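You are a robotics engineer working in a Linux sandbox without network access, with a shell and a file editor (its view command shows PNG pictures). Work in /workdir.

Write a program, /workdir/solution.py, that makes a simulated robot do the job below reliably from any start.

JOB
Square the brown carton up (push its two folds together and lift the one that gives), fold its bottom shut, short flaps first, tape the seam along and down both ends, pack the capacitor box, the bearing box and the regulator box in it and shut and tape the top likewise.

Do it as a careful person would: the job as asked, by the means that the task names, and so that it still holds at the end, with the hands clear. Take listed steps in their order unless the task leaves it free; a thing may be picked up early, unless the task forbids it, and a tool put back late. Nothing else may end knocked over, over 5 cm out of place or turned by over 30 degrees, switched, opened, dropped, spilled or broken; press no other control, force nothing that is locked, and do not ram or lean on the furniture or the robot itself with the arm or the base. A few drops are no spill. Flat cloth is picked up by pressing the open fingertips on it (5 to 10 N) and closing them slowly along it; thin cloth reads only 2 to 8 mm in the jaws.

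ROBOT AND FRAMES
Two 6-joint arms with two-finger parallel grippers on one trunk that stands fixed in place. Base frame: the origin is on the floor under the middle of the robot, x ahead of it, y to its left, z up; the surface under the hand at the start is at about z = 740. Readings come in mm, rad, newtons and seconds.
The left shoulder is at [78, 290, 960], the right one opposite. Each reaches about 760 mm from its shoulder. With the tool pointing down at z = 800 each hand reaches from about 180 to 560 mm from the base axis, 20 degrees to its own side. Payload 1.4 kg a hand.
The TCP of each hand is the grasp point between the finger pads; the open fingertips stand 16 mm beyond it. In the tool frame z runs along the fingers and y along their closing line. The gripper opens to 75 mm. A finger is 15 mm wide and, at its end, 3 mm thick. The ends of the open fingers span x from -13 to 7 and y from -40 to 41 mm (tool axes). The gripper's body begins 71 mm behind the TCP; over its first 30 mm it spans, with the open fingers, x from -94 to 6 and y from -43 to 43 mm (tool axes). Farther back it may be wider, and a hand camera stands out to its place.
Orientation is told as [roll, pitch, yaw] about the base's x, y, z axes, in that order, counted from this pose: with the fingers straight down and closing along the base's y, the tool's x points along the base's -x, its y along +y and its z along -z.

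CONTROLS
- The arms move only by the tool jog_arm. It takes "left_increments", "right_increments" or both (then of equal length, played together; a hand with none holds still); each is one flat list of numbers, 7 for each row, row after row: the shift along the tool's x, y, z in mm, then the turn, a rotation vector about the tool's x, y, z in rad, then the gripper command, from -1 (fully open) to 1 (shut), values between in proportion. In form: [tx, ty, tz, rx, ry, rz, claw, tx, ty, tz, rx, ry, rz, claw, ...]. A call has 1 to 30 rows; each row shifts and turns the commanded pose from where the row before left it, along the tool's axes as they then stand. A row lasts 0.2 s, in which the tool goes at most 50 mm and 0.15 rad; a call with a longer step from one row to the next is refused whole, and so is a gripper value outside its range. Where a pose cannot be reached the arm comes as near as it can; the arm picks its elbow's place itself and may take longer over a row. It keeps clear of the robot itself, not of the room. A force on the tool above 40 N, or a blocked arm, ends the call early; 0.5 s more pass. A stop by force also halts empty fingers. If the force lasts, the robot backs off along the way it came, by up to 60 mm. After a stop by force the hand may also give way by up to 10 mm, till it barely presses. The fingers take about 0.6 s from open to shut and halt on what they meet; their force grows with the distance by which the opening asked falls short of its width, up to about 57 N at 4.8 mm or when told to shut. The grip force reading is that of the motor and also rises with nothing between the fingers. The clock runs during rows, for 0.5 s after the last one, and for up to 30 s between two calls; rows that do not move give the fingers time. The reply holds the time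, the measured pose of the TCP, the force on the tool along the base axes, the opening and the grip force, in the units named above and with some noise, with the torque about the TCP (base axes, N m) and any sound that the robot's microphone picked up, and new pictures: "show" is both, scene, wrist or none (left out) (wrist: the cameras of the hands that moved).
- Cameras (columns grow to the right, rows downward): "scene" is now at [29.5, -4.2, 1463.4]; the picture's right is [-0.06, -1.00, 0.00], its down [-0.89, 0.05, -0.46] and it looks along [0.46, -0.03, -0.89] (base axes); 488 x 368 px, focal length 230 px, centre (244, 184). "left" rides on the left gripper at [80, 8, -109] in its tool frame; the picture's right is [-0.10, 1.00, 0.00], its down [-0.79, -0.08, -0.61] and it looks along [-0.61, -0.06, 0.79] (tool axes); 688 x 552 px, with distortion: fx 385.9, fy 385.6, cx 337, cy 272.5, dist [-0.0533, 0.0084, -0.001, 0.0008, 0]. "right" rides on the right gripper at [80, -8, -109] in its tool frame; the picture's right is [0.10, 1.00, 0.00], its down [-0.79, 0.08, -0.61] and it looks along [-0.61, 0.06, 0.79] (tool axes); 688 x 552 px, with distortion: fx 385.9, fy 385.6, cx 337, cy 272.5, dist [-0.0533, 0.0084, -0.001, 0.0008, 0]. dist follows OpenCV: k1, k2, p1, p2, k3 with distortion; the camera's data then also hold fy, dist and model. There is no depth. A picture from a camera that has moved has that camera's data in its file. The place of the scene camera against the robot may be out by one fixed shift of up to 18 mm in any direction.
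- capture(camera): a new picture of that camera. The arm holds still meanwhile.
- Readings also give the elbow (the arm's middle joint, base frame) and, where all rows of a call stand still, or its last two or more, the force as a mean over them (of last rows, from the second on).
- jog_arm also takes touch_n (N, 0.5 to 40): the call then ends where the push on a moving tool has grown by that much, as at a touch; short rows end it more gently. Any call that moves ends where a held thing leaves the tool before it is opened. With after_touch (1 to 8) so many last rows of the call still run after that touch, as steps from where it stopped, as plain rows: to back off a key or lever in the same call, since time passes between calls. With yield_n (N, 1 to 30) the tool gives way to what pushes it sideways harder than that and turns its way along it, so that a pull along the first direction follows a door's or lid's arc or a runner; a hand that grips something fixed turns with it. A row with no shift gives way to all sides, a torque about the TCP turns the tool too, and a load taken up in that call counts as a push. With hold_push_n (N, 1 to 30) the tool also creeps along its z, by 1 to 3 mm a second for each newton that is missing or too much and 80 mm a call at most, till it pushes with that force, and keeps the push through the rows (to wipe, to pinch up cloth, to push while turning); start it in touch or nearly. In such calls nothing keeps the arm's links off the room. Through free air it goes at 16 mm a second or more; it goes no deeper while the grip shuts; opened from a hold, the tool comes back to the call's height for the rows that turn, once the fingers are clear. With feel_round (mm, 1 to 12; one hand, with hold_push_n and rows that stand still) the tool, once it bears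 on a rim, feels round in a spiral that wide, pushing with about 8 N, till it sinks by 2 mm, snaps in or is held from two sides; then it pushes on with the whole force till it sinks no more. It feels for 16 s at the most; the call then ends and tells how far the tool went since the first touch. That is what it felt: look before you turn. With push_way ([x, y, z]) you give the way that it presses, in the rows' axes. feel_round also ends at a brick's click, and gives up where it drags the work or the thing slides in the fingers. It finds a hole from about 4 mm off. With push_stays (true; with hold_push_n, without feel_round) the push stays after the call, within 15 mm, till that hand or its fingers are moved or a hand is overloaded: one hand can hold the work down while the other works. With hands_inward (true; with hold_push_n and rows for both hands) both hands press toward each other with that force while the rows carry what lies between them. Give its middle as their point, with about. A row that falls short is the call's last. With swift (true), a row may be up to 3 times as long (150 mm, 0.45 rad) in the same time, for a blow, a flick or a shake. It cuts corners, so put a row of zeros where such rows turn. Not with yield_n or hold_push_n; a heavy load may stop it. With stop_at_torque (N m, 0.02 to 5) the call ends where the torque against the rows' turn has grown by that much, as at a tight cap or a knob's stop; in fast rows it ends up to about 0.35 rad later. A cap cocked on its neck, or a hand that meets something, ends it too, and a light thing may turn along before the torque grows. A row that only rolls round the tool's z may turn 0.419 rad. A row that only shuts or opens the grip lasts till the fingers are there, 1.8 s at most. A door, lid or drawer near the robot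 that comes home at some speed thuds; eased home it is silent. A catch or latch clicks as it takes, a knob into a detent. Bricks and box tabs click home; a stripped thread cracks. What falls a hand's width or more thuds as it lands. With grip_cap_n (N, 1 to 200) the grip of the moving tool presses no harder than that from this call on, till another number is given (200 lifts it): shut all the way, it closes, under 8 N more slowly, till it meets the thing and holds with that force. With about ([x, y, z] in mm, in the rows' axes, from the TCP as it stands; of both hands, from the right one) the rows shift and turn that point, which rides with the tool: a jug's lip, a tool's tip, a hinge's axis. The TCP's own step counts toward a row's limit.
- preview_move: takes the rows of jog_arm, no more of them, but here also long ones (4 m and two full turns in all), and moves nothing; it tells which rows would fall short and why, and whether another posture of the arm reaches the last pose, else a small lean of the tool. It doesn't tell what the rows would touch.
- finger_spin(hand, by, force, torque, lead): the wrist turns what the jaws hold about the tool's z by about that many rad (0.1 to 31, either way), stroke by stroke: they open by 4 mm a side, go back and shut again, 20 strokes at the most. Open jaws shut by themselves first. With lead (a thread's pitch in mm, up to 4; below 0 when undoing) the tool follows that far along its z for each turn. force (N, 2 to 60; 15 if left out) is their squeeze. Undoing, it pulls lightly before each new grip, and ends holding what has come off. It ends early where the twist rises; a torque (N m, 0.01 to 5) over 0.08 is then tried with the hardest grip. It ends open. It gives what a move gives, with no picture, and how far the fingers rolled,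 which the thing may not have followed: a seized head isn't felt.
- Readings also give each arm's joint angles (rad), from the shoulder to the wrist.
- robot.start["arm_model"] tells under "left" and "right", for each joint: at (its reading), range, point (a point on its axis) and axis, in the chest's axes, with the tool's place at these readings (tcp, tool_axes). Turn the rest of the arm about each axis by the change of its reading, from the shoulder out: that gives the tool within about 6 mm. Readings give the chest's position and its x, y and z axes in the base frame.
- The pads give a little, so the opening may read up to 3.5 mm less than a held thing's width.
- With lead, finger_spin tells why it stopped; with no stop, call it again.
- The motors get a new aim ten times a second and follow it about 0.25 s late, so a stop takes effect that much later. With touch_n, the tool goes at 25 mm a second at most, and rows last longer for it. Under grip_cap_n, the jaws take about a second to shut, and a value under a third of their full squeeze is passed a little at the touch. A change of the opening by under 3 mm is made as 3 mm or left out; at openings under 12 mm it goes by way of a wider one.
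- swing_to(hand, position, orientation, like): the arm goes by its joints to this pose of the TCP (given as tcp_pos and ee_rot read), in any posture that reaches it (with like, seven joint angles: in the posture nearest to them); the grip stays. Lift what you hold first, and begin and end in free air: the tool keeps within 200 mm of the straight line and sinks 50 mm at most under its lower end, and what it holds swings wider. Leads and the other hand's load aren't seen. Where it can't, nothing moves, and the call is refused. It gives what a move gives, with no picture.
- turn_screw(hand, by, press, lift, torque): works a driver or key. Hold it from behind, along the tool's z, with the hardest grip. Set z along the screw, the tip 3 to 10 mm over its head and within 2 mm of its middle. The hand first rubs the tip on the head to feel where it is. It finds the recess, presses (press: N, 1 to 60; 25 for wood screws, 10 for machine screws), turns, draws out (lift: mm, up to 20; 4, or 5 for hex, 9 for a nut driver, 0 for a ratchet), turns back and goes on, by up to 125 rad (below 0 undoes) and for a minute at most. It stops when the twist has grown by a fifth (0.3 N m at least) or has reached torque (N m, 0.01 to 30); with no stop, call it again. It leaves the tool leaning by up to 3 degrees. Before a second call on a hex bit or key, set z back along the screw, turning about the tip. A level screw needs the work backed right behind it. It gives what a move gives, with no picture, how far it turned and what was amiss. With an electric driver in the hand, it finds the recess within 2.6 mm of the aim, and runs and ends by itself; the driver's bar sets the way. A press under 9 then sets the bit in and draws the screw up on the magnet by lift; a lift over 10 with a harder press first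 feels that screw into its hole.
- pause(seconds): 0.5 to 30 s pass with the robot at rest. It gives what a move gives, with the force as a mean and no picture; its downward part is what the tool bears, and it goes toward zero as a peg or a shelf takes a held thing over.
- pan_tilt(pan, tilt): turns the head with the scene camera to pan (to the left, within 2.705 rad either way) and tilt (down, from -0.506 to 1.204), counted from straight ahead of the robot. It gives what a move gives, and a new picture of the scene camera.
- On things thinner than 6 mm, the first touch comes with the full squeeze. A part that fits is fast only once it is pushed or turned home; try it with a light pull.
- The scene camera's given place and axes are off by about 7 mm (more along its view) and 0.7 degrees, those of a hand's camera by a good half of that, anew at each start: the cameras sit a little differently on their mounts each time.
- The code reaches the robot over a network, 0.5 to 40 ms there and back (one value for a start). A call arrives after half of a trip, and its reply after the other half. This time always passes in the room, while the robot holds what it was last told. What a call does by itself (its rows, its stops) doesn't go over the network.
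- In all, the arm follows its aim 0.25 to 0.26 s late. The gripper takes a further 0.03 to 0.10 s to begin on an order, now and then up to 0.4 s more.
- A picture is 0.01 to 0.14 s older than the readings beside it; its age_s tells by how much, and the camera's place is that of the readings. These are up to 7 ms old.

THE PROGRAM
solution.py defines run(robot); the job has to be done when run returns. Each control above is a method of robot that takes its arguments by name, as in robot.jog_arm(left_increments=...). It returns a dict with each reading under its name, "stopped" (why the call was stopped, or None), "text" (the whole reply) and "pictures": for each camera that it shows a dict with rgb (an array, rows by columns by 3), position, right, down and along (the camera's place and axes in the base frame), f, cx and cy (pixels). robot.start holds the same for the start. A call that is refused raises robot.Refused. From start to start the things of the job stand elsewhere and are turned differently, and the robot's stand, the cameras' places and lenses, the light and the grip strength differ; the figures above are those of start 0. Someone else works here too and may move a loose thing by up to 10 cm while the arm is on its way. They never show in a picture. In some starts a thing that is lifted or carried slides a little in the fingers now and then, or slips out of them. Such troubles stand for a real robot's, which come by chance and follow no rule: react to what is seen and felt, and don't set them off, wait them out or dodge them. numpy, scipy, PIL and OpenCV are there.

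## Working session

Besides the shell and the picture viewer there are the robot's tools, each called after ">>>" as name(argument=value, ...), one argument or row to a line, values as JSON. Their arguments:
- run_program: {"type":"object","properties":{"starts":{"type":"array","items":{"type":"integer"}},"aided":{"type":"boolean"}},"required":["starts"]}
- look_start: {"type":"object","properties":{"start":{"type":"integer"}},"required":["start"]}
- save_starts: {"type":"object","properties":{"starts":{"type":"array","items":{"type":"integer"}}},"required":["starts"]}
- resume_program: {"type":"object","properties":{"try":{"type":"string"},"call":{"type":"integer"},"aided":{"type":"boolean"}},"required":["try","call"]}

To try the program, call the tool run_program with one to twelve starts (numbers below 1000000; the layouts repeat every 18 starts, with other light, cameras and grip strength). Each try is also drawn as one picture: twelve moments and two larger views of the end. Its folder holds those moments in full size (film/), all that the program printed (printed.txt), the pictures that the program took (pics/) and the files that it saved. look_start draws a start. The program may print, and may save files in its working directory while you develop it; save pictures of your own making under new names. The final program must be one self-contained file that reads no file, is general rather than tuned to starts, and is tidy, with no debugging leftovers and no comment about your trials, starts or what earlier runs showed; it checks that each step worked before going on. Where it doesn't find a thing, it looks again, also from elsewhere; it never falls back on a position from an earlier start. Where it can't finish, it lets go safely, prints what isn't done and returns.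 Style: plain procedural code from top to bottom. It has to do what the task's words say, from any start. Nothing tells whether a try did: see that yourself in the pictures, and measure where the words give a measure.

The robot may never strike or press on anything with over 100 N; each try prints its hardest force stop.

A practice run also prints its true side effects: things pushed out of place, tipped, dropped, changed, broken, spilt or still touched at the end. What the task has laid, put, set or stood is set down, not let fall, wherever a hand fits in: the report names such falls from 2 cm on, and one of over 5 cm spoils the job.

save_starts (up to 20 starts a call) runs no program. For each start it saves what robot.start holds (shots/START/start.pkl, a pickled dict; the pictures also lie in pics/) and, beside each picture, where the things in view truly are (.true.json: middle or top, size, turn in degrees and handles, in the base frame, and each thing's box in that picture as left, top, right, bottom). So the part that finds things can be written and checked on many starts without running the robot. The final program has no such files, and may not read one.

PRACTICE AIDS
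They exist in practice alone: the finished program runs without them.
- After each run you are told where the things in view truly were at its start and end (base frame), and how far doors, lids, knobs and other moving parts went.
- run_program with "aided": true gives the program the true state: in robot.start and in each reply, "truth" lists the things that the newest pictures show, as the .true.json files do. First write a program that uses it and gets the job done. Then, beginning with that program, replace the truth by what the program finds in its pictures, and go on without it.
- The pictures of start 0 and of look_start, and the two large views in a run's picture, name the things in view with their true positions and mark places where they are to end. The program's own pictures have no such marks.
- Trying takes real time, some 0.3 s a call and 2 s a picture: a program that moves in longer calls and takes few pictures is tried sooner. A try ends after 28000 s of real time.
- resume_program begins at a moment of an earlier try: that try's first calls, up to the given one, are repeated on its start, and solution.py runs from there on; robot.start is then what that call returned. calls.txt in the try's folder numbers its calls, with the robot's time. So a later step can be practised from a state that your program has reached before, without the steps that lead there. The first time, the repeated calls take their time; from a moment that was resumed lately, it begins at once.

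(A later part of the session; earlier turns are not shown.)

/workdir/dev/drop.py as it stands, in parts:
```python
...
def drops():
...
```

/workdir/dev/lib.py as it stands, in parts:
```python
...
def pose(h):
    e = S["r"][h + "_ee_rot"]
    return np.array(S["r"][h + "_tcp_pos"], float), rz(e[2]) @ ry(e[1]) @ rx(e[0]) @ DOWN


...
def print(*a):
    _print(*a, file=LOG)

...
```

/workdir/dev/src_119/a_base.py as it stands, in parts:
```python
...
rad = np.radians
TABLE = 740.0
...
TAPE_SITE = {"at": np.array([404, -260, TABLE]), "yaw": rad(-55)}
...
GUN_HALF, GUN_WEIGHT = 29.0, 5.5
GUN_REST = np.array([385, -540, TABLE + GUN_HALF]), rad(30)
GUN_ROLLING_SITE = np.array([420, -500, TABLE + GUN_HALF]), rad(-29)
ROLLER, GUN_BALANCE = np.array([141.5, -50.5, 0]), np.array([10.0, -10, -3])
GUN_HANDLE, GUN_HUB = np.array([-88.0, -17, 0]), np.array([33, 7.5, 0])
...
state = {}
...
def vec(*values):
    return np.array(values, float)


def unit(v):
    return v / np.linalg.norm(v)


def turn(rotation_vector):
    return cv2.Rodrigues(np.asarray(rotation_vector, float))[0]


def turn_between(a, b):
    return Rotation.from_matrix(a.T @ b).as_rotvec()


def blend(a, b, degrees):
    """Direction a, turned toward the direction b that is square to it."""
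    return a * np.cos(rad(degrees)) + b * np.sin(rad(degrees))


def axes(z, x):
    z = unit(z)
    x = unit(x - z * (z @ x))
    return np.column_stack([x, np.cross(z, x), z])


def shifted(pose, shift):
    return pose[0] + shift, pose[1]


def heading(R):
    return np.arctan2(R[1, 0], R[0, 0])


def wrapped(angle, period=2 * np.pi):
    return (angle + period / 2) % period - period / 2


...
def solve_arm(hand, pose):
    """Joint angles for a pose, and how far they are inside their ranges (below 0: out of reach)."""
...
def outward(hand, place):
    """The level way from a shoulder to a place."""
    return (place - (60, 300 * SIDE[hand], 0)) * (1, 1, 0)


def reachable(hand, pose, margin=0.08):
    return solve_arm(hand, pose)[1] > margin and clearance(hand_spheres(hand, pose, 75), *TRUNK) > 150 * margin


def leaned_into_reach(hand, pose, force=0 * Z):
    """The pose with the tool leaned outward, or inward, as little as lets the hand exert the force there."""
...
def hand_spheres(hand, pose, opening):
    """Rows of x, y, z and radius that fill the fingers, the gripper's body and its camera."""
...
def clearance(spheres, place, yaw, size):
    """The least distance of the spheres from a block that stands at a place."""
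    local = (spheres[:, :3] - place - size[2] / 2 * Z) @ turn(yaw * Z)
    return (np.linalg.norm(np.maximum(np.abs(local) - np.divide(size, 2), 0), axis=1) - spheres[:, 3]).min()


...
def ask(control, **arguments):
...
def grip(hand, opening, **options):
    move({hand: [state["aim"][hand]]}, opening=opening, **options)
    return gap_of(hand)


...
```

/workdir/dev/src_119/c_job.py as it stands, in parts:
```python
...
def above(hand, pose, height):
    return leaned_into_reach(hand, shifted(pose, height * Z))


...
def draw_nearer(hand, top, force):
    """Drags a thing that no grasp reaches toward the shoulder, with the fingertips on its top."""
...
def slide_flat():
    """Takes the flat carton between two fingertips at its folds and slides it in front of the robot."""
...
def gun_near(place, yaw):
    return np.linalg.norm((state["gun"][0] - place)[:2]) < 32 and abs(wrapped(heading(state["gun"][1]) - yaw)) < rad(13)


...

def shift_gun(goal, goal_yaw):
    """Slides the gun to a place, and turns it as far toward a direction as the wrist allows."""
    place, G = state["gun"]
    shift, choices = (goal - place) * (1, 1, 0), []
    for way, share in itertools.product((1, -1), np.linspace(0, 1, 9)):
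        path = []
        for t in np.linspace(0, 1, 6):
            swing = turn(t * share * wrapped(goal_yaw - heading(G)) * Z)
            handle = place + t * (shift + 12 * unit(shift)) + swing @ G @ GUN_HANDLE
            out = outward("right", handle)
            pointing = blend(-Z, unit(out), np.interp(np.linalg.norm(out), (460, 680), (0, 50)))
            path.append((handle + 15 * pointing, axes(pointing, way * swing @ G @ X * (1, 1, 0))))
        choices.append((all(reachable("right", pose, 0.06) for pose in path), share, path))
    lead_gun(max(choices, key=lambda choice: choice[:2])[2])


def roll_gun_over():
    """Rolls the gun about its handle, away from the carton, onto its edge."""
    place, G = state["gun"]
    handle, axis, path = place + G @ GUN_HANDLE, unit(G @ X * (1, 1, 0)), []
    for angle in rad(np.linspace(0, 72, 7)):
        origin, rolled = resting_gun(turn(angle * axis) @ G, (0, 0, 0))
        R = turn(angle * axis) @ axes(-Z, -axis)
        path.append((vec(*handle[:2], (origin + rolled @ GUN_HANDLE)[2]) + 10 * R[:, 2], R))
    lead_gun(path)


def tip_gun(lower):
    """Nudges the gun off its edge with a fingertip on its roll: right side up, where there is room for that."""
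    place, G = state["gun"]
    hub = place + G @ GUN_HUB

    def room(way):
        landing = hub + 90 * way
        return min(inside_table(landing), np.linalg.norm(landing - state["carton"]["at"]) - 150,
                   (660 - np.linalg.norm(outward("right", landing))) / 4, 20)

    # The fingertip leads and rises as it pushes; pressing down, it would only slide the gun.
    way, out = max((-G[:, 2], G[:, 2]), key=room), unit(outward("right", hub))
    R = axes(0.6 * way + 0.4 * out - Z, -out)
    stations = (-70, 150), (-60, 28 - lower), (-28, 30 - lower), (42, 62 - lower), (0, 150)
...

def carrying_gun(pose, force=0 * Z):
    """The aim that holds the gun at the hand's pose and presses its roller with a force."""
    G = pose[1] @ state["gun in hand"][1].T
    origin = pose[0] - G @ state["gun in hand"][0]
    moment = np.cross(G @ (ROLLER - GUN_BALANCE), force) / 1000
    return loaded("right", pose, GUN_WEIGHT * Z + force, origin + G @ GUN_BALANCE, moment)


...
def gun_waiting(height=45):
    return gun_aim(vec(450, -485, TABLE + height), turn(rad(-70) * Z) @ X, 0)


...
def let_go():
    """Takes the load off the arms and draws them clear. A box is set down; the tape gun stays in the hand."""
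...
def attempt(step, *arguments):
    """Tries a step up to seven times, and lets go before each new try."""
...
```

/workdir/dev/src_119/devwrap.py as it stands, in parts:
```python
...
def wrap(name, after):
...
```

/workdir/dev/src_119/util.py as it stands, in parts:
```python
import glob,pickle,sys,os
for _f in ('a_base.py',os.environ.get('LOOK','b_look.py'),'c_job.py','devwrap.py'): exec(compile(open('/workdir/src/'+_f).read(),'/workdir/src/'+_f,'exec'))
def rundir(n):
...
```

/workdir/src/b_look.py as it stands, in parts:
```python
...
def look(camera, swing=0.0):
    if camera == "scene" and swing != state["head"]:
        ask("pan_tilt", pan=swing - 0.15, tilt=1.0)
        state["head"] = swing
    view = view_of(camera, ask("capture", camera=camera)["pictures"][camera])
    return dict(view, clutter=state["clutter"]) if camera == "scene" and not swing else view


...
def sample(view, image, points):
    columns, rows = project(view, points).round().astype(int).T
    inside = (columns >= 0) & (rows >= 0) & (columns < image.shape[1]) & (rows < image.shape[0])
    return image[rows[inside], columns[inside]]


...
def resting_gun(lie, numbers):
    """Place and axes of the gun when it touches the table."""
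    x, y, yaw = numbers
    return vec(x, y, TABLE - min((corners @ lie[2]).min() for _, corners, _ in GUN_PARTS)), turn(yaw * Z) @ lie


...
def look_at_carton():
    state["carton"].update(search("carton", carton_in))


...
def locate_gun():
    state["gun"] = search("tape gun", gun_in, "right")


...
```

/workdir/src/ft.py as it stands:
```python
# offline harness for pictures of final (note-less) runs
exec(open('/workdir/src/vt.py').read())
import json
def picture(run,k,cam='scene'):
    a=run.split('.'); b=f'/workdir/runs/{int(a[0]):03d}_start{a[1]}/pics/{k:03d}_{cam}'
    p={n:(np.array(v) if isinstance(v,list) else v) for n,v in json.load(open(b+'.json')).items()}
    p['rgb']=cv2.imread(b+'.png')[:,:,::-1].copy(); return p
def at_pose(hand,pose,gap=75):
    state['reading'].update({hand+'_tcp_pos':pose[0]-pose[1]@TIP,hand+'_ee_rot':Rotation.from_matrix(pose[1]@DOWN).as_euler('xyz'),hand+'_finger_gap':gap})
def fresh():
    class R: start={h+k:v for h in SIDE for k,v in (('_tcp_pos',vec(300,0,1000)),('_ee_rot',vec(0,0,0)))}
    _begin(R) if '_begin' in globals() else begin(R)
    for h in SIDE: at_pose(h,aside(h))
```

View /workdir/pics/s.png

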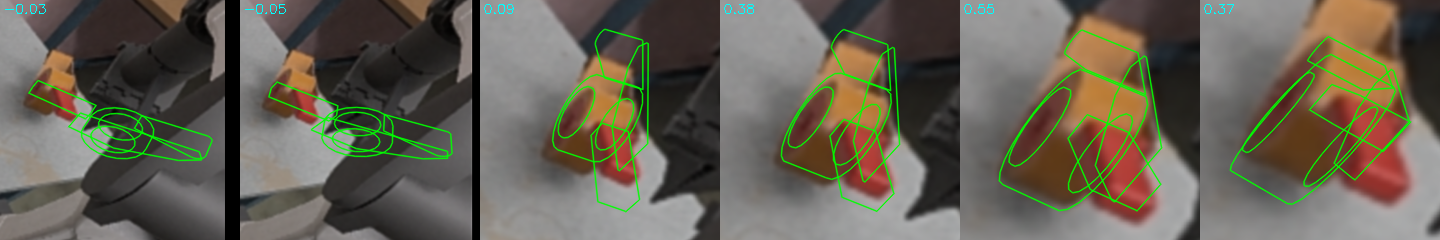

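```bash
cd /workdir/src; ./sub a_base.py <<'E'
GUN_LIES = Rotation.from_euler("zx", ((0, 0), (6.4, 90), (0, 180), (-21, -90), (49, -90)), degrees=True).as_matrix()
===>
GUN_LIES = Rotation.from_euler("zx", ((0, 0), (6.4, 90), (0, 180), (-21, -90), (5, -90), (28, -90), (49, -90)),
                               degrees=True).as_matrix()
E
./sub b_look.py <<'E'
    return resting_gun(lie, numbers) if share > 0.14 else None
===>
    if share < 0.14:
        return None
    place, G = resting_gun(lie, numbers)
    in_picture = len(sample(view, view["hidden"], place + vec(GUN_HANDLE, GUN_HUB, ROLLER) @ G.T)) == 3
    return (place, G) if in_picture else None
E
python3 - <<'E'
import re
s=open('c_job.py').read()
a=s.index('def shift_gun'); b=s.index('def carrying_gun')
s=s[:a]+'''def shift_gun(goal, goal_yaw):
    """Slides the gun to a place, and turns it as far toward a direction as the wrist allows."""
    place, G = state["gun"]
    shift, choices = (goal - place) * (1, 1, 0), []
    for least_lean, way, share in itertools.product((0, 20), (1, -1), np.linspace(0, 1, 9)):
        path = []
        for t in np.linspace(0, 1, 6):
            swing = turn(t * share * wrapped(goal_yaw - heading(G)) * Z)
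            handle = place + t * (shift + 12 * unit(shift)) + swing @ G @ GUN_HANDLE
            out = outward("right", handle)
            pointing = blend(-Z, unit(out), np.interp(np.linalg.norm(out), (460, 680), (least_lean, 50)))
            path.append((handle + 15 * pointing, axes(pointing, way * swing @ G @ X * (1, 1, 0))))
        choices.append((all(reachable("right", pose, 0.06) for pose in path), share - least_lean / 25, path))
    lead_gun(max(choices, key=lambda choice: choice[:2])[2])


def roll_gun_over():
    """Rolls the gun about its handle, away from the carton: from its face onto its edge, or from there on till it drops."""
    place, G = state["gun"]
    axis, path = unit(G @ X * (1, 1, 0)), []
    start = leaned_into_reach("right", (place + G @ GUN_HANDLE, axes(-Z, -axis)))[1]
    for angle in rad(np.linspace(0, 72 if G[2, 2] < -0.5 else 54, 7)):
        origin, rolled = resting_gun(turn(angle * axis) @ G, (*place[:2], 0))
        R = turn(angle * axis) @ start
        path.append((origin + rolled @ GUN_HANDLE + 10 * R[:, 2], R))
    lead_gun(path)


def bring_gun(site):
    """Gets the gun to lie right side up at a site."""
    for _ in range(10):
        locate_gun()
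        place, G = state["gun"]
        face_up, hub = G[2, 2] > 0.5, place + G @ GUN_HUB
        goal = site if face_up else GUN_ROLLING_SITE
        to_hub, to_handle = (np.linalg.norm(outward("right", part)) for part in (hub, place + G @ GUN_HANDLE))
        if to_handle > max(590, to_hub + 60):
            draw_nearer("right", hub + (hub[2] - TABLE) * Z, 10)
        elif not gun_near(*goal):
            shift_gun(*goal)
        elif face_up:
            return
        else:
            roll_gun_over()
    raise RuntimeError("the tape gun does not come to its place")


'''+s[b:]
open('c_job.py','w').write(s)
E
cat > /tmp/t.py <<'E'
exec(open('/workdir/src/ft.py').read())
fresh()
def lead_gun(path):
    back=shifted(path[-1],-40*path[-1][1][:,2])
    m=[solve_arm('right',p)[1] for p in path]
    def tryit(p,h):
        try: q=above('right',p,h); return int(np.degrees(np.linalg.norm(turn_between(p[1],q[1]))))
        except RuntimeError: return 'X'
    def low(p,o): s=hand_spheres('right',p,o); return int((s[:,2]-s[:,3]).min()-TABLE)
    cl=min(clearance(hand_spheres('right',p,62),TAPE_SITE['at'],TAPE_SITE['yaw'],(227,157,254)) for p in (path[0],path[-1]))
    print('  margin %.2f'%min(m),'tip z',int(path[0][0][2]-TABLE),int(path[-1][0][2]-TABLE),'lowest',low(path[-1],28),low(path[-1],70),'in',tryit(path[0],130),tryit(path[0],75),'%.2f'%solve_arm('right',shifted(path[0],40*Z))[1],'out',tryit(back,10),tryit(back,80),'carton',int(cl))
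for lie in GUN_LIES[1:]:
    state['gun']=resting_gun(lie,(*GUN_ROLLING_SITE[0][:2],GUN_ROLLING_SITE[1])); print(lie[2]); roll_gun_over()
    state['gun']=resting_gun(lie,(444,-675,rad(-93))); shift_gun(*GUN_ROLLING_SITE)
E
python3 /tmp/t.py
```

```text
[0.1 1.  0. ]
  margin 0.57 tip z 9 25 lowest 11 -5 in 0 0 0.78 out 0 0 carton 24
  margin 0.48 tip z 4 4 lowest 4 4 in 0 0 0.42 out 0 0 carton 15
[ 0.  0. -1.]
  margin -0.03 tip z 19 80 lowest 63 43 in 0 0 0.76 out 38 X carton 8
  margin 0.47 tip z 14 14 lowest 14 14 in 0 0 0.41 out 0 0 carton -1
[ 0.4 -0.9  0. ]
  margin 0.52 tip z 24 30 lowest 16 0 in 0 0 0.74 out 0 1 carton 25
  margin 0.46 tip z 19 19 lowest 19 19 in 0 0 0.40 out 0 0 carton 15
[-0.1 -1.   0. ]
  margin 0.31 tip z 79 63 lowest 49 32 in 0 0 0.54 out 2 16 carton 24
  margin 0.36 tip z 74 74 lowest 74 74 in 6 0 0.25 out 0 0 carton 15
[-0.5 -0.9  0. ]
  margin 0.11 tip z 122 88 lowest 74 57 in 6 0 0.35 out 14 26 carton 27
  margin 0.20 tip z 118 117 lowest 117 117 in 12 6 0.09 out 0 4 carton 16
[-0.8 -0.7  0. ]
  margin -0.09 tip z 153 112 lowest 98 81 in 14 4 0.19 out 21 34 carton 41
  margin 0.06 tip z 148 148 lowest 148 148 in 15 7 -0.05 out 0 9 carton 30
```

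```bash
cd /workdir/src; ./sub c_job.py <<'E'
def lead_gun(path):
===>
def handle_of(G):
    """Where the resting gun is taken, in its own frame: farther back where the roll stands high before the fingers."""
    return GUN_HANDLE - 25 * X * (G[2, 0] > 0.05)


def lead_gun(path):
=====
    path = [shifted(pose, offset) for pose in path]
===>
    path = [shifted(pose, offset + max(TABLE + 10 - pose[0][2], 0) * Z) for pose in path]
=====
swing @ G @ GUN_HANDLE
===>
swing @ G @ handle_of(G)
=====
    start = leaned_into_reach("right", (place + G @ GUN_HANDLE, axes(-Z, -axis)))[1]
===>
    start = axes(blend(-Z, axis, 15 + 25 * max(-G[2, 0], 0)), -axis)
=====
origin + rolled @ GUN_HANDLE + 10
===>
origin + rolled @ handle_of(G) + 10
=====
    """Rolls the gun about its handle, away from the carton: from its face onto its edge, or from there on till it drops."""
===>
    """Rolls the gun about its handle, away from the carton: from its face onto its edge, or off its edge."""
E
python3 /tmp/t.py
```

```text
[0.1 1.  0. ]
  margin 0.57 tip z 7 23 lowest 9 -7 in 0 0 0.79 out 0 0 carton 24
  margin 0.50 tip z 1 1 lowest 1 1 in 0 0 0.45 out 0 0 carton 15
[ 0.  0. -1.]
  margin 0.33 tip z 19 80 lowest 63 43 in 0 0 0.91 out 0 0 carton 8
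  margin 0.47 tip z 14 14 lowest 14 14 in 0 0 0.41 out 0 0 carton -1
[ 0.4 -0.9  0. ]
  margin 0.57 tip z 15 25 lowest 10 -6 in 0 0 0.80 out 0 0 carton 24
  margin 0.49 tip z 10 10 lowest 10 10 in 0 0 0.43 out 0 0 carton 15
[-0.1 -1.   0. ]
  margin 0.57 tip z 80 63 lowest 48 31 in 0 0 0.92 out 0 0 carton 25
  margin 0.36 tip z 74 74 lowest 74 74 in 6 0 0.25 out 0 0 carton 15
[-0.5 -0.9  0. ]
  margin 0.52 tip z 123 89 lowest 73 56 in 0 0 0.96 out 0 0 carton 25
  margin 0.20 tip z 118 117 lowest 117 117 in 12 6 0.09 out 0 4 carton 16
[-0.8 -0.7  0. ]
  margin 0.49 tip z 154 113 lowest 97 80 in 0 0 1.00 out 0 0 carton 24
  margin 0.06 tip z 148 148 lowest 148 148 in 15 7 -0.05 out 0 9 carton 30
```

```bash
cd /workdir/src; ./sub a_base.py <<'E'
np.array([420, -500, TABLE + GUN_HALF]), rad(-29)
===>
np.array([412, -525, TABLE + GUN_HALF]), rad(-29)
E
python3 /tmp/t.py | grep margin | sed -n '1~2p' | cut -c1-90
cat > ../dev/drop.py <<'E'
def gun_truth():
    t=DEV['all']['red tape gun']; return [t['centre'],t['yaw'],t['tilt'],'' if 'red tape gun' in DEV['truth'] else 'old']
for _n in ('draw_nearer','shift_gun','roll_gun_over'):
    wrap(_n,lambda r,*a,_n=_n: log('   ',DEV['n'],_n[:5],state['gun'][1][2].round(1),*gun_truth()))
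def drops():
    rng=np.random.default_rng(int(abs(DEV['all']['red tape gun']['centre'][0])))
    try:
      for i in range(N_DROPS):
        attempt(bring_gun,GUN_REST)
        global gun_rising
        full=gun_rising; k=rng.integers(8,14)
        gun_rising=lambda pose: (full(pose)+[gun_waiting(90),gun_waiting(150)])[:k]
        attempt(take_gun); gun_rising=full
        grip('right',75); ask('pause',seconds=1); del state['gun in hand']; let_go(); look('scene')
        log(DEV['n'],'dropped at',k,*gun_truth())
      attempt(return_gun)
    except RuntimeError as e: raise ValueError(e)
def flat(): look_at_carton(); slide_flat(); let_go()
STEPS=[STEPS[0],('drops',drops)]; N_DROPS=5
E
NODRY=1 EXTRA=../dev/drop.py ./mk
```

```text
  margin 0.58 tip z 7 23 lowest 9 -7 in 0 0 0.82 out 0 0 carton 50
  margin 0.28 tip z 19 80 lowest 63 43 in 0 0 0.93 out 0 X carton 33
  margin 0.58 tip z 15 25 lowest 10 -6 in 0 0 0.83 out 0 0 carton 50
  margin 0.58 tip z 80 63 lowest 48 31 in 0 0 0.92 out 0 0 carton 50
  margin 0.52 tip z 123 89 lowest 73 56 in 0 0 0.95 out 0 0 carton 50
  margin 0.48 tip z 154 113 lowest 97 80 in 0 0 1.00 out 0 0 carton 50
```

>>> run_program(
  starts=[124,125,126,127,131,132],
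  aided=true,
)

```text
start 124: the program ran to its end; ended at 397 s after 281 calls; force stops 0; side effects: pk gun is still touched; picture: runs/120_start124/film.png
truly, at the start (base frame, mm): brown carton middle [375.0, -67.0, 742.0], turned -87.0 degrees; capacitor box middle [365.0, 196.0, 758.0], turned -130.0 degrees; brown carton inside top [330.0, -69.0, 818.0], turned -87.0 degrees; bearing box middle [471.0, 190.0, 754.0], turned 100.0 degrees; regulator box middle [423.0, 92.0, 762.0], turned 172.0 degrees; brown carton front bottom flap middle [286.0, -72.0, 742.0], turned to 0.0 degrees (shut 90.0, open 0.0); brown carton left bottom flap middle [288.0, -36.0, 748.0], turned to 0.0 degrees (shut 90.0, open 0.0); brown carton left wall middle [373.0, -32.0, 748.0], turned to 2.0 degrees (shut 90.0, open 0.0); brown carton back bottom flap middle [293.0, -221.0, 751.0], turned to 0.0 degrees (shut 90.0, open 0.0); brown carton back wall middle [382.0, -217.0, 751.0], turned to 178.0 degrees (shut 90.0, open 0.0); brown carton front top flap middle [463.0, -63.0, 742.0], turned to 0.0 degrees (shut 90.0, open 0.0); brown carton left top flap middle [458.0, -28.0, 748.0], turned to 0.0 degrees (shut 90.0, open 0.0); brown carton back top flap middle [471.0, -213.0, 751.0], turned to 0.0 degrees (shut 90.0, open 0.0); red tape gun middle [374.0, -470.0, 769.0], turned 10.0 degrees
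truly, at the end (base frame, mm): capacitor box middle [365.0, 196.0, 758.0], turned -130.0 degrees; brown carton inside top [330.0, -61.0, 818.0], turned -88.0 degrees; bearing box middle [471.0, 190.0, 754.0], turned 100.0 degrees; regulator box middle [423.0, 92.0, 762.0], turned 172.0 degrees; red tape gun middle [512.0, -467.0, 789.0], turned 141.0 degrees; brown carton back top flap middle [469.0, -205.0, 751.0], turned to 0.0 degrees (shut 90.0, open 0.0); brown carton back wall middle [380.0, -209.0, 751.0], turned to 178.0 degrees (shut 90.0, open 0.0); brown carton back bottom flap middle [292.0, -212.0, 751.0], turned to 0.0 degrees (shut 90.0, open 0.0)
truly, parts that move: brown carton front bottom flap turns from 90 (shut) to 0 (open) degrees: 0 at the start, 0 to 0 on the way, 0 at the end; brown carton left bottom flap turns from 90 (shut) to 0 (open) degrees: 0 at the start, 0 to 0 on the way, 0 at the end; brown carton left wall turns from 90 (shut) to 0 (open) degrees: 2 at the start, 2 to 2 on the way, 2 at the end; brown carton back bottom flap turns from 90 (shut) to 0 (open) degrees: 0 at the start, 0 to 0 on the way, 0 at the end; brown carton back wall turns from 90 (shut) to 0 (open) degrees: 178 at the start, 178 to 178 on the way, 178 at the end; brown carton front top flap turns from 90 (shut) to 0 (open) degrees: 0 at the start, 0 to 0 on the way, 0 at the end; brown carton left top flap turns from 90 (shut) to 0 (open) degrees: 0 at the start, 0 to 0 on the way, 0 at the end; brown carton back top flap turns from 90 (shut) to 0 (open) degrees: 0 at the start, 0 to 0 on the way, 0 at the end

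start 125: the program ran to its end; ended at 504 s after 331 calls; force stops 0; side effects: none; picture: runs/120_start125/film.png
truly, at the start (base frame, mm): brown carton middle [290.0, -25.0, 742.0], turned -90.0 degrees; capacitor box middle [392.0, 158.0, 758.0], turned -68.0 degrees; brown carton inside top [245.0, -25.0, 818.0], turned -90.0 degrees; bearing box middle [414.0, 297.0, 754.0], turned 44.0 degrees; regulator box middle [501.0, 176.0, 762.0], turned 169.0 degrees; brown carton left wall middle [290.0, 10.0, 748.0], turned to 2.0 degrees (shut 90.0, open 0.0); brown carton left bottom flap middle [205.0, 10.0, 748.0], turned to 0.0 degrees (shut 90.0, open 0.0); brown carton front bottom flap middle [201.0, -25.0, 742.0], turned to 0.0 degrees (shut 90.0, open 0.0); brown carton back wall middle [290.0, -175.0, 751.0], turned to 178.0 degrees (shut 90.0, open 0.0); brown carton left top flap middle [375.0, 10.0, 748.0], turned to 0.0 degrees (shut 90.0, open 0.0); brown carton back bottom flap middle [201.0, -175.0, 751.0], turned to 0.0 degrees (shut 90.0, open 0.0); brown carton front top flap middle [379.0, -25.0, 742.0], turned to 0.0 degrees (shut 90.0, open 0.0); brown carton back top flap middle [379.0, -175.0, 751.0], turned to 0.0 degrees (shut 90.0, open 0.0); carton leaflet middle [669.0, -100.0, 873.0], turned -90.0 degrees
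truly, at the end (base frame, mm): capacitor box middle [392.0, 158.0, 758.0], turned -68.0 degrees; brown carton inside top [245.0, -25.0, 818.0], turned -90.0 degrees; bearing box middle [414.0, 297.0, 754.0], turned 44.0 degrees; regulator box middle [501.0, 176.0, 762.0], turned 169.0 degrees; red tape gun middle [303.0, -490.0, 769.0], turned 8.0 degrees; brown carton back bottom flap middle [201.0, -175.0, 751.0], turned to 0.0 degrees (shut 90.0, open 0.0); brown carton back wall middle [290.0, -175.0, 751.0], turned to 178.0 degrees (shut 90.0, open 0.0)
truly, parts that move: brown carton left wall turns from 90 (shut) to 0 (open) degrees: 2 at the start, 2 to 2 on the way, 2 at the end; brown carton left bottom flap turns from 90 (shut) to 0 (open) degrees: 0 at the start, 0 to 0 on the way, 0 at the end; brown carton front bottom flap turns from 90 (shut) to 0 (open) degrees: 0 at the start, 0 to 0 on the way, 0 at the end; brown carton back wall turns from 90 (shut) to 0 (open) degrees: 178 at the start, 178 to 178 on the way, 178 at the end; brown carton left top flap turns from 90 (shut) to 0 (open) degrees: 0 at the start, 0 to 0 on the way, 0 at the end; brown carton back bottom flap turns from 90 (shut) to 0 (open) degrees: 0 at the start, 0 to 0 on the way, 0 at the end; brown carton front top flap turns from 90 (shut) to 0 (open) degrees: 0 at the start, 0 to 0 on the way, 0 at the end; brown carton back top flap turns from 90 (shut) to 0 (open) degrees: 0 at the start, 0 to 0 on the way, 0 at the end

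start 126: the program ran to its end; ended at 254 s after 202 calls; force stops 0; side effects: none; picture: runs/120_start126/film.png
truly, at the start (base frame, mm): brown carton middle [332.0, -89.0, 742.0], turned -85.0 degrees; capacitor box middle [369.0, 84.0, 758.0], turned -72.0 degrees; brown carton inside top [288.0, -93.0, 818.0], turned -85.0 degrees; bearing box middle [536.0, 183.0, 754.0], turned 44.0 degrees; regulator box middle [416.0, 187.0, 762.0], turned 102.0 degrees; brown carton back wall middle [346.0, -238.0, 751.0], turned to 178.0 degrees (shut 90.0, open 0.0); brown carton back top flap middle [434.0, -230.0, 751.0], turned to 0.0 degrees (shut 90.0, open 0.0); brown carton left wall middle [329.0, -54.0, 748.0], turned to 2.0 degrees (shut 90.0, open 0.0); brown carton front top flap middle [421.0, -81.0, 742.0], turned to 0.0 degrees (shut 90.0, open 0.0); brown carton left top flap middle [414.0, -46.0, 748.0], turned to 0.0 degrees (shut 90.0, open 0.0); brown carton back bottom flap middle [257.0, -246.0, 751.0], turned to 0.0 degrees (shut 90.0, open 0.0); brown carton front bottom flap middle [244.0, -97.0, 742.0], turned to 0.0 degrees (shut 90.0, open 0.0); brown carton left bottom flap middle [245.0, -62.0, 748.0], turned to 0.0 degrees (shut 90.0, open 0.0); red tape gun middle [426.0, -434.0, 769.0], turned 14.0 degrees; carton leaflet middle [723.0, -225.0, 873.0], turned -96.0 degrees
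truly, at the end (base frame, mm): capacitor box middle [369.0, 84.0, 758.0], turned -72.0 degrees; brown carton inside top [285.0, -88.0, 818.0], turned -83.0 degrees; bearing box middle [536.0, 183.0, 754.0], turned 44.0 degrees; regulator box middle [416.0, 187.0, 762.0], turned 102.0 degrees; red tape gun middle [333.0, -508.0, 789.0], turned -32.0 degrees; brown carton back bottom flap middle [258.0, -242.0, 751.0], turned to 0.0 degrees (shut 90.0, open 0.0); brown carton back wall middle [347.0, -232.0, 751.0], turned to 178.0 degrees (shut 90.0, open 0.0)
truly, parts that move: brown carton back wall turns from 90 (shut) to 0 (open) degrees: 178 at the start, 178 to 178 on the way, 178 at the end; brown carton back top flap turns from 90 (shut) to 0 (open) degrees: 0 at the start, 0 to 0 on the way, 0 at the end; brown carton left wall turns from 90 (shut) to 0 (open) degrees: 2 at the start, 2 to 2 on the way, 2 at the end; brown carton front top flap turns from 90 (shut) to 0 (open) degrees: 0 at the start, 0 to 0 on the way, 0 at the end; brown carton left top flap turns from 90 (shut) to 0 (open) degrees: 0 at the start, 0 to 0 on the way, 0 at the end; brown carton back bottom flap turns from 90 (shut) to 0 (open) degrees: 0 at the start, 0 to 0 on the way, 0 at the end; brown carton front bottom flap turns from 90 (shut) to 0 (open) degrees: 0 at the start, 0 to 0 on the way, 0 at the end; brown carton left bottom flap turns from 90 (shut) to 0 (open) degrees: 0 at the start, 0 to 0 on the way, 0 at the end

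start 127: the program ran to its end; ended at 504 s after 375 calls; force stops 0; side effects: none; picture: runs/120_start127/film.png
truly, at the start (base frame, mm): brown carton middle [445.0, -152.0, 742.0], turned -88.0 degrees; capacitor box middle [353.0, 257.0, 758.0], turned 151.0 degrees; brown carton inside top [401.0, -153.0, 818.0], turned -88.0 degrees; bearing box middle [486.0, 185.0, 754.0], turned -122.0 degrees; regulator box middle [378.0, 42.0, 762.0], turned 155.0 degrees; brown carton front bottom flap middle [356.0, -155.0, 742.0], turned to 0.0 degrees (shut 90.0, open 0.0); brown carton back bottom flap middle [361.0, -304.0, 751.0], turned to 0.0 degrees (shut 90.0, open 0.0); brown carton left bottom flap middle [359.0, -119.0, 748.0], turned to 0.0 degrees (shut 90.0, open 0.0); brown carton back wall middle [450.0, -301.0, 751.0], turned to 178.0 degrees (shut 90.0, open 0.0); brown carton left wall middle [444.0, -116.0, 748.0], turned to 2.0 degrees (shut 90.0, open 0.0); brown carton front top flap middle [534.0, -149.0, 742.0], turned to 0.0 degrees (shut 90.0, open 0.0); brown carton back top flap middle [539.0, -298.0, 751.0], turned to 0.0 degrees (shut 90.0, open 0.0); brown carton left top flap middle [529.0, -114.0, 748.0], turned to 0.0 degrees (shut 90.0, open 0.0); red tape gun middle [467.0, -522.0, 769.0], turned 9.0 degrees
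truly, at the end (base frame, mm): capacitor box middle [353.0, 257.0, 758.0], turned 151.0 degrees; brown carton inside top [414.0, -60.0, 818.0], turned -93.0 degrees; bearing box middle [486.0, 185.0, 754.0], turned -122.0 degrees; regulator box middle [375.0, 79.0, 762.0], turned 171.0 degrees; red tape gun middle [425.0, -472.0, 827.0], turned 126.0 degrees; brown carton right top flap middle [535.0, -251.0, 744.0], turned to 0.1 degrees (shut 90.0, open 0.0); brown carton back wall middle [451.0, -212.0, 751.0], turned to 178.0 degrees (shut 90.0, open 0.0); brown carton back bottom flap middle [363.0, -207.0, 751.0], turned to 0.2 degrees (shut 90.0, open 0.0); brown carton back top flap middle [540.0, -216.0, 751.0], turned to 0.3 degrees (shut 90.0, open 0.0)
truly, parts that move: brown carton front bottom flap turns from 90 (shut) to 0 (open) degrees: 0 at the start, 0 to 0.1 on the way, 0.1 at the end; brown carton back bottom flap turns from 90 (shut) to 0 (open) degrees: 0 at the start, 0 to 0.2 on the way, 0.2 at the end; brown carton left bottom flap turns from 90 (shut) to 0 (open) degrees: 0 at the start, 0 to 0.3 on the way, 0.3 at the end; brown carton back wall turns from 90 (shut) to 0 (open) degrees: 178 at the start, 178 to 178 on the way, 178 at the end; brown carton left wall turns from 90 (shut) to 0 (open) degrees: 2 at the start, 2 to 2 on the way, 2 at the end; brown carton front top flap turns from 90 (shut) to 0 (open) degrees: 0 at the start, 0 to 0 on the way, 0 at the end; brown carton back top flap turns from 90 (shut) to 0 (open) degrees: 0 at the start, 0 to 0.3 on the way, 0.3 at the end; brown carton left top flap turns from 90 (shut) to 0 (open) degrees: 0 at the start, 0 to 0 on the way, 0 at the end

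start 131: the program ran to its end; ended at 335 s after 250 calls; force stops 0; side effects: none; picture: runs/120_start131/film.png
truly, at the start (base frame, mm): brown carton middle [459.0, -12.0, 742.0], turned -102.0 degrees; capacitor box middle [323.0, 314.0, 758.0], turned -18.0 degrees; brown carton inside top [415.0, -3.0, 818.0], turned -102.0 degrees; bearing box middle [309.0, 151.0, 754.0], turned 96.0 degrees; regulator box middle [514.0, 247.0, 762.0], turned 131.0 degrees; brown carton back bottom flap middle [342.0, -141.0, 751.0], turned to 0.0 degrees (shut 90.0, open 0.0); brown carton front bottom flap middle [372.0, 6.0, 742.0], turned to 0.0 degrees (shut 90.0, open 0.0); brown carton left bottom flap middle [383.0, 39.0, 748.0], turned to 0.0 degrees (shut 90.0, open 0.0); brown carton back wall middle [429.0, -159.0, 751.0], turned to 178.0 degrees (shut 90.0, open 0.0); brown carton left wall middle [466.0, 22.0, 748.0], turned to 2.0 degrees (shut 90.0, open 0.0); brown carton back top flap middle [516.0, -177.0, 751.0], turned to 0.0 degrees (shut 90.0, open 0.0); brown carton front top flap middle [546.0, -30.0, 742.0], turned to 0.0 degrees (shut 90.0, open 0.0); brown carton left top flap middle [549.0, 5.0, 748.0], turned to 0.0 degrees (shut 90.0, open 0.0)
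truly, at the end (base frame, mm): brown carton middle [459.0, -12.0, 742.0], turned -102.0 degrees; capacitor box middle [323.0, 314.0, 758.0], turned -18.0 degrees; brown carton inside top [415.0, -3.0, 818.0], turned -102.0 degrees; bearing box middle [309.0, 151.0, 754.0], turned 96.0 degrees; regulator box middle [514.0, 247.0, 762.0], turned 131.0 degrees; red tape gun middle [388.0, -504.0, 789.0], turned -55.0 degrees; brown carton right wall middle [422.0, -194.0, 744.0], turned to 2.0 degrees (shut 90.0, open 0.0); brown carton back bottom flap middle [342.0, -141.0, 751.0], turned to 0.0 degrees (shut 90.0, open 0.0); brown carton back wall middle [429.0, -159.0, 751.0], turned to 178.0 degrees (shut 90.0, open 0.0); brown carton back top flap middle [516.0, -177.0, 751.0], turned to 0.0 degrees (shut 90.0, open 0.0); brown carton front bottom flap middle [372.0, 6.0, 742.0], turned to 0.0 degrees (shut 90.0, open 0.0); brown carton left bottom flap middle [383.0, 39.0, 748.0], turned to 0.0 degrees (shut 90.0, open 0.0)
truly, parts that move: brown carton back bottom flap turns from 90 (shut) to 0 (open) degrees: 0 at the start, 0 to 0 on the way, 0 at the end; brown carton front bottom flap turns from 90 (shut) to 0 (open) degrees: 0 at the start, 0 to 0 on the way, 0 at the end; brown carton left bottom flap turns from 90 (shut) to 0 (open) degrees: 0 at the start, 0 to 0 on the way, 0 at the end; brown carton back wall turns from 90 (shut) to 0 (open) degrees: 178 at the start, 178 to 178 on the way, 178 at the end; brown carton left wall turns from 90 (shut) to 0 (open) degrees: 2 at the start, 2 to 2 on the way, 2 at the end; brown carton back top flap turns from 90 (shut) to 0 (open) degrees: 0 at the start, 0 to 0 on the way, 0 at the end; brown carton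 front top flap turns from 90 (shut) to 0 (open) degrees: 0 at the start, 0 to 0 on the way, 0 at the end; brown carton left top flap turns from 90 (shut) to 0 (open) degrees: 0 at the start, 0 to 0 on the way, 0 at the end

start 132: the program ran to its end; ended at 412 s after 275 calls; force stops 0; side effects: none; picture: runs/120_start132/film.png
truly, at the start (base frame, mm): brown carton middle [375.0, -150.0, 742.0], turned -81.0 degrees; capacitor box middle [348.0, 160.0, 758.0], turned -73.0 degrees; brown carton inside top [331.0, -157.0, 818.0], turned -81.0 degrees; bearing box middle [414.0, 45.0, 754.0], turned 22.0 degrees; regulator box middle [502.0, 148.0, 762.0], turned 177.0 degrees; brown carton back bottom flap middle [311.0, -312.0, 751.0], turned to 0.0 degrees (shut 90.0, open 0.0); brown carton front bottom flap middle [287.0, -164.0, 742.0], turned to 0.0 degrees (shut 90.0, open 0.0); brown carton back wall middle [399.0, -298.0, 751.0], turned to 178.0 degrees (shut 90.0, open 0.0); brown carton left bottom flap middle [285.0, -129.0, 748.0], turned to 0.0 degrees (shut 90.0, open 0.0); brown carton left wall middle [369.0, -115.0, 748.0], turned to 2.0 degrees (shut 90.0, open 0.0); brown carton back top flap middle [487.0, -283.0, 751.0], turned to 0.0 degrees (shut 90.0, open 0.0); brown carton front top flap middle [463.0, -135.0, 742.0], turned to 0.0 degrees (shut 90.0, open 0.0); brown carton left top flap middle [453.0, -101.0, 748.0], turned to 0.0 degrees (shut 90.0, open 0.0); carton leaflet middle [707.0, -111.0, 873.0], turned -91.0 degrees
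truly, at the end (base frame, mm): capacitor box middle [348.0, 160.0, 758.0], turned -73.0 degrees; brown carton inside top [314.0, -51.0, 818.0], turned -85.0 degrees; bearing box middle [418.0, 86.0, 754.0], turned 1.0 degrees; regulator box middle [502.0, 148.0, 762.0], turned 177.0 degrees; brown carton back bottom flap middle [282.0, -204.0, 751.0], turned to 0.0 degrees (shut 90.0, open 0.0); red tape gun middle [547.0, -597.0, 769.0], turned 14.0 degrees
truly, parts that move: brown carton back bottom flap turns from 90 (shut) to 0 (open) degrees: 0 at the start, 0 to 0 on the way, 0 at the end; brown carton front bottom flap turns from 90 (shut) to 0 (open) degrees: 0 at the start, 0 to 0 on the way, 0 at the end; brown carton back wall turns from 90 (shut) to 0 (open) degrees: 178 at the start, 178 to 178 on the way, 178 at the end; brown carton left bottom flap turns from 90 (shut) to 0 (open) degrees: 0 at the start, 0 to 0 on the way, 0 at the end; brown carton left wall turns from 90 (shut) to 0 (open) degrees: 2 at the start, 2 to 2 on the way, 2 at the end; brown carton back top flap turns from 90 (shut) to 0 (open) degrees: 0 at the start, 0 to 0 on the way, -0 at the end; brown carton front top flap turns from 90 (shut) to 0 (open) degrees: 0 at the start, 0 to 0 on the way, 0 at the end; brown carton left top flap turns from 90 (shut) to 0 (open) degrees: 0 at the start, 0 to 0 on the way, 0 at the end
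```

```bash
cd /workdir; for s in 124 125 126 127 131 132; do echo "# $s"; grep -v "offset\|gun held\|==" runs/120_start$s/log.txt | sed 's/\.0//g; s/  */ /g' | cut -c1-130; done
```

```text
# 124
 23 shift [0. 0. 1.] [376, -552, 769] 31 0 
 ## 34 ['heard: thud']
45 dropped at 12 [567, -540, 769] 122 0 
 49 draw_ [0. 0. 1.] [483, -499, 769] 122 0 
 58 shift [0. 0. 1.] [370, -557, 769] 34 0 
78 dropped at 8 [417, -482, 827] 107 90 
 87 shift [-0.8 -0.7 0. ] [405, -527, 827] 25 90 
 96 shift [-0.8 -0.7 0. ] [410, -524, 827] -27 90 
 105 roll_ [-0.8 -0.7 0. ] [390, -543, 769] 12 0 
 114 shift [0. 0. 1.] [372, -550, 769] 31 0 
135 dropped at 9 [421, -458, 827] 111 90 
 144 shift [-0.8 -0.7 0. ] [412, -530, 827] 26 90 
 153 shift [-0.8 -0.7 0. ] [417, -527, 827] -27 90 
 162 roll_ [-0.8 -0.7 0. ] [401, -554, 769] 13 0 
 171 shift [0. 0. 1.] [372, -547, 769] 31 0 
192 dropped at 11 [508, -482, 789] 125 90 
 197 !! the tape gun's handle was missed | w=2 [ 377. -134. 747.] yaw -88
 211 !! the tape gun's handle was missed | w=2 [ 377. -134. 747.] yaw -88
 225 !! the tape gun's handle was missed | w=2 [ 377. -134. 747.] yaw -88
 239 !! the tape gun's handle was missed | w=2 [ 377. -134. 747.] yaw -88
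 253 !! the tape gun's handle was missed | w=2 [ 377. -134. 747.] yaw -88
 267 !! the tape gun's handle was missed | w=2 [ 377. -134. 747.] yaw -88
 281 !! the tape gun's handle was missed | w=2 [ 377. -134. 747.] yaw -88
drops:1971 < attempt:1742 ValueError(RuntimeError("the tape gun's handle was missed"))
 281 failed | w=2 [ 377. -134. 747.] yaw -88
# 125
 23 shift [0. 0. 1.] [388, -557, 769] 27 0 
 ## 33 ['heard: thud']
44 dropped at 12 [408, -598, 767] 110 176 
 53 shift [ 0. 0. -1.] [403, -522, 767] 21 176 
 62 shift [ 0. 0. -1.] [415, -515, 768] -31 174 
 71 roll_ [ 0. 0. -1.] [369, -507, 789] -36 90 
 80 shift [ 0.4 -0.9 0. ] [410, -523, 789] -32 90 
 89 roll_ [ 0.4 -0.9 0. ] [399, -535, 769] -58 0 
 98 shift [0. 0. 1.] [363, -537, 769] 28 0 
119 dropped at 11 [465, -485, 789] 112 90 
 128 shift [ 0.4 -0.9 0. ] [414, -545, 789] 22 90 
 137 shift [ 0.4 -0.9 0. ] [407, -519, 789] -30 90 
 146 roll_ [ 0.4 -0.9 0. ] [393, -532, 769] -58 0 
 155 shift [0. 0. 1.] [363, -539, 769] 28 0 
 ## 165 ['heard: thud']
176 dropped at 13 [360, -616, 767] 87 176 
 185 shift [ 0. 0. -1.] [409, -522, 767] 26 176 
 194 shift [ 0. 0. -1.] [401, -520, 767] -31 175 
 203 roll_ [ 0. 0. -1.] [355, -512, 789] -35 90 
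 212 shift [ 0.4 -0.9 0. ] [409, -520, 789] -32 90 
 221 roll_ [ 0.4 -0.9 0. ] [400, -530, 769] -55 0 
 230 shift [0. 0. 1.] [363, -537, 769] 28 0 
251 dropped at 13 [532, -666, 784] 105 90 
 255 draw_ [ 0.4 -0.9 0. ] [415, -620, 767] 50 176 
 264 shift [ 0. 0. -1.] [405, -523, 767] -32 175 
 273 roll_ [ 0. 0. -1.] [358, -509, 789] -36 90 
 282 shift [ 0.4 -0.9 0. ] [410, -524, 789] -33 90 
 291 roll_ [ 0.4 -0.9 0. ] [392, -538, 769] -62 0 
 300 shift [0. 0. 1.] [364, -531, 769] 27 0 
321 dropped at 11 [557, -462, 769] 107 0 
 330 shift [0. 0. 1.] [303, -490, 769] 8 0 
# 126
 23 shift [0. 0. 1.] [376, -565, 769] 28 0 
43 dropped at 8 [389, -600, 789] 85 90 
 48 !! the tape gun's handle was missed
 66 shift [ 0.4 -0.9 0. ] [415, -556, 789] 7 90 
 75 shift [ 0.4 -0.9 0. ] [400, -521, 789] -31 90 
 84 roll_ [ 0.4 -0.9 0. ] [389, -532, 769] -48 0 
 93 shift [0. 0. 1.] [359, -561, 769] 27 0 
114 dropped at 11 [365, -505, 767] 94 176 
 123 shift [ 0. 0. -1.] [400, -550, 767] 31 176 
 132 shift [ 0. 0. -1.] [407, -522, 767] -31 176 
 141 roll_ [ 0. 0. -1.] [333, -508, 789] -32 90 
 142 !! the right hand cannot reach [ 249. -455. 880.] | w=2 [ 338. -157. 747.] yaw -84
 152 !! the right hand cannot reach [ 248. -454. 880.] | w=2 [ 339. -157. 747.] yaw -84
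 162 !! the right hand cannot reach [ 247. -454. 880.] | w=2 [ 338. -157. 747.] yaw -84
 172 !! the right hand cannot reach [ 248. -454. 880.] | w=2 [ 339. -157. 747.] yaw -84
 182 !! the right hand cannot reach [ 247. -454. 880.] | w=2 [ 339. -157. 747.] yaw -84
 192 !! the right hand cannot reach [ 247. -454. 880.] | w=2 [ 339. -157. 747.] yaw -84
 202 !! the right hand cannot reach [ 247. -454. 880.] | w=2 [ 339. -157. 747.] yaw -84
drops:1971 < attempt:1742 ValueError(RuntimeError('the right hand cannot reach [ 247. -454. 880.]'))
 202 failed | w=2 [ 339. -157. 747.] yaw -84
# 127
 23 shift [0. 0. 1.] [383, -550, 769] 33 0 
43 dropped at 9 [427, -480, 827] 133 90 
 52 shift [-0.8 -0.7 0. ] [356, -596, 789] 39 90 
 61 shift [ 0.4 -0.9 0. ] [415, -513, 789] -25 90 
 70 roll_ [ 0.4 -0.9 0. ] [411, -520, 769] -49 0 
 79 shift [0. 0. 1.] [378, -548, 769] 32 0 
100 dropped at 11 [461, -474, 789] 142 90 
 109 shift [ 0.4 -0.9 0. ] [415, -525, 789] 18 90 
 118 shift [ 0.4 -0.9 0. ] [404, -501, 789] -23 90 
 127 roll_ [ 0.4 -0.9 0. ] [400, -513, 769] -47 0 
 136 shift [0. 0. 1.] [380, -552, 769] 32 0 
157 dropped at 12 [522, -460, 772] 120 9 
 166 shift [0. 0. 1.] [369, -551, 769] 34 0 
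188 dropped at 11 [523, -512, 789] 126 90 
 193 !! the tape gun's handle was missed | w=2 [ 455. -137. 747.] yaw -93
 207 !! the tape gun's handle was missed | w=2 [ 455. -137. 747.] yaw -93
 221 !! the tape gun's handle was missed | w=2 [ 455. -137. 747.] yaw -93
 235 !! the tape gun's handle was missed | w=2 [ 455. -137. 747.] yaw -93
 253 shift [ 0.4 -0.9 0. ] [395, -518, 789] 17 90 
 262 shift [ 0.4 -0.9 0. ] [420, -508, 789] -24 90 
 271 roll_ [ 0.4 -0.9 0. ] [412, -515, 769] -50 0 
 280 shift [0. 0. 1.] [372, -543, 769] 32 0 
300 dropped at 8 [425, -472, 827] 126 90 
 303 !! the right hand cannot reach [ 456. -515. 932.] | w=2 [ 455. -137. 747.] yaw -93
 315 !! the right hand cannot reach [ 453. -512. 933.] | w=2 [ 455. -137. 747.] yaw -93
 327 !! the right hand cannot reach [ 450. -510. 934.] | w=2 [ 455. -137. 747.] yaw -93
 339 !! the right hand cannot reach [ 453. -512. 933.] | w=2 [ 455. -137. 747.] yaw -93
 351 !! the right hand cannot reach [ 456. -514. 932.] | w=2 [ 455. -137. 747.] yaw -93
 363 !! the right hand cannot reach [ 454. -512. 933.] | w=2 [ 455. -137. 747.] yaw -93
 375 !! the right hand cannot reach [ 453. -512. 934.] | w=2 [ 455. -137. 747.] yaw -93
drops:1971 < attempt:1742 ValueError(RuntimeError('the right hand cannot reach [ 453. -512. 934.]'))
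 375 failed | w=2 [ 455. -137. 747.] yaw -93
# 131
 23 shift [0. 0. 1.] [396, -542, 769] 29 0 
44 dropped at 12 [461, -497, 789] 116 90 
 53 shift [ 0.4 -0.9 0. ] [425, -521, 789] 26 90 
 62 shift [ 0.4 -0.9 0. ] [413, -497, 789] -27 90 
 71 roll_ [ 0.4 -0.9 0. ] [406, -518, 769] -53 0 
 80 shift [0. 0. 1.] [377, -544, 769] 28 0 
 ## 90 ['heard: thud']
101 dropped at 13 [530, -614, 769] 100 0 
 105 draw_ [0. 0. 1.] [465, -558, 769] 101 0 
 114 shift [0. 0. 1.] [387, -539, 769] 22 0 
136 dropped at 12 [355, -591, 768] 129 174 
 145 shift [ 0. 0. -1.] [430, -519, 767] 28 176 
 154 shift [ 0. 0. -1.] [414, -518, 767] -30 176 
 163 roll_ [ 0. 0. -1.] [385, -507, 789] -52 90 
 v gun 164 f460 [ -4. -19. 1. 1.] [ 0.4 -0.9 0. ] [385, -507, 789] -52 90
 168 !! the tape gun's handle was missed | w=2 [444. -86. 746.] yaw -102
 v gun 178 f460 [ -5. -18. 1. 1.] [ 0.4 -0.9 0. ] [386, -506, 789] -53 90
 182 !! the tape gun's handle was missed | w=2 [444. -86. 746.] yaw -102
 v gun 192 f460 [ -6. -18. 1. 1.] [ 0.4 -0.9 0. ] [387, -506, 789] -53 90
 196 !! the tape gun's handle was missed | w=2 [444. -86. 746.] yaw -102
 v gun 206 f460 [ -4. -19. 1. 1.] [ 0.4 -0.9 0. ] [387, -506, 789] -53 90
 210 !! the tape gun's handle was missed | w=2 [444. -86. 746.] yaw -102
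 v gun 220 f460 [ -4. -19. 1. 1.] [ 0.4 -0.9 0. ] [387, -506, 789] -53 90
 224 !! the tape gun's handle was missed | w=2 [444. -86. 746.] yaw -102
 v gun 234 f460 [ -5. -19. 1. 2.] [ 0.4 -0.9 0. ] [388, -504, 789] -55 90
 238 !! the tape gun's handle was missed | w=2 [444. -86. 746.] yaw -102
 250 !! the tape gun was moved | w=2 [444. -86. 746.] yaw -102
drops:1971 < attempt:1742 ValueError(RuntimeError('the tape gun was moved'))
 250 failed | w=2 [444. -86. 746.] yaw -102
# 132
 23 shift [0. 0. 1.] [399, -553, 769] 26 0 
43 dropped at 9 [425, -601, 789] 96 90 
 52 shift [ 0.4 -0.9 0. ] [411, -541, 789] 13 90 
 61 shift [ 0.4 -0.9 0. ] [408, -516, 789] -29 90 
 70 roll_ [ 0.4 -0.9 0. ] [402, -527, 769] -47 0 
 79 shift [0. 0. 1.] [380, -555, 769] 27 0 
100 dropped at 10 [425, -454, 827] 122 90 
 109 shift [-0.8 -0.7 0. ] [411, -532, 827] 28 90 
 118 shift [-0.8 -0.7 0. ] [414, -520, 827] -30 90 
 127 roll_ [-0.8 -0.7 0. ] [390, -543, 769] 5 0 
 136 shift [0. 0. 1.] [377, -549, 769] 27 0 
 ## 146 ['heard: thud']
157 dropped at 13 [475, -543, 827] 69 90 
 166 shift [-0.8 -0.7 0. ] [427, -533, 827] -30 90 
 175 roll_ [-0.8 -0.7 0. ] [410, -560, 769] 6 0 
 184 shift [0. 0. 1.] [390, -549, 769] 27 0 
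 ## 194 ['heard: thud']
205 dropped at 13 [573, -616, 769] 82 0 
 209 draw_ [0. 0. 1.] [515, -566, 769] 93 0 
 218 shift [0. 0. 1.] [382, -555, 769] 31 0 
238 dropped at 9 [416, -448, 827] 94 90 
 247 shift [-0.8 -0.7 0. ] [420, -522, 827] 33 90 
 256 shift [-0.8 -0.7 0. ] [422, -532, 827] -30 90 
 265 roll_ [-0.8 -0.7 0. ] [400, -554, 769] 3 0 
 274 shift [0. 0. 1.] [547, -597, 769] 14 0 
```

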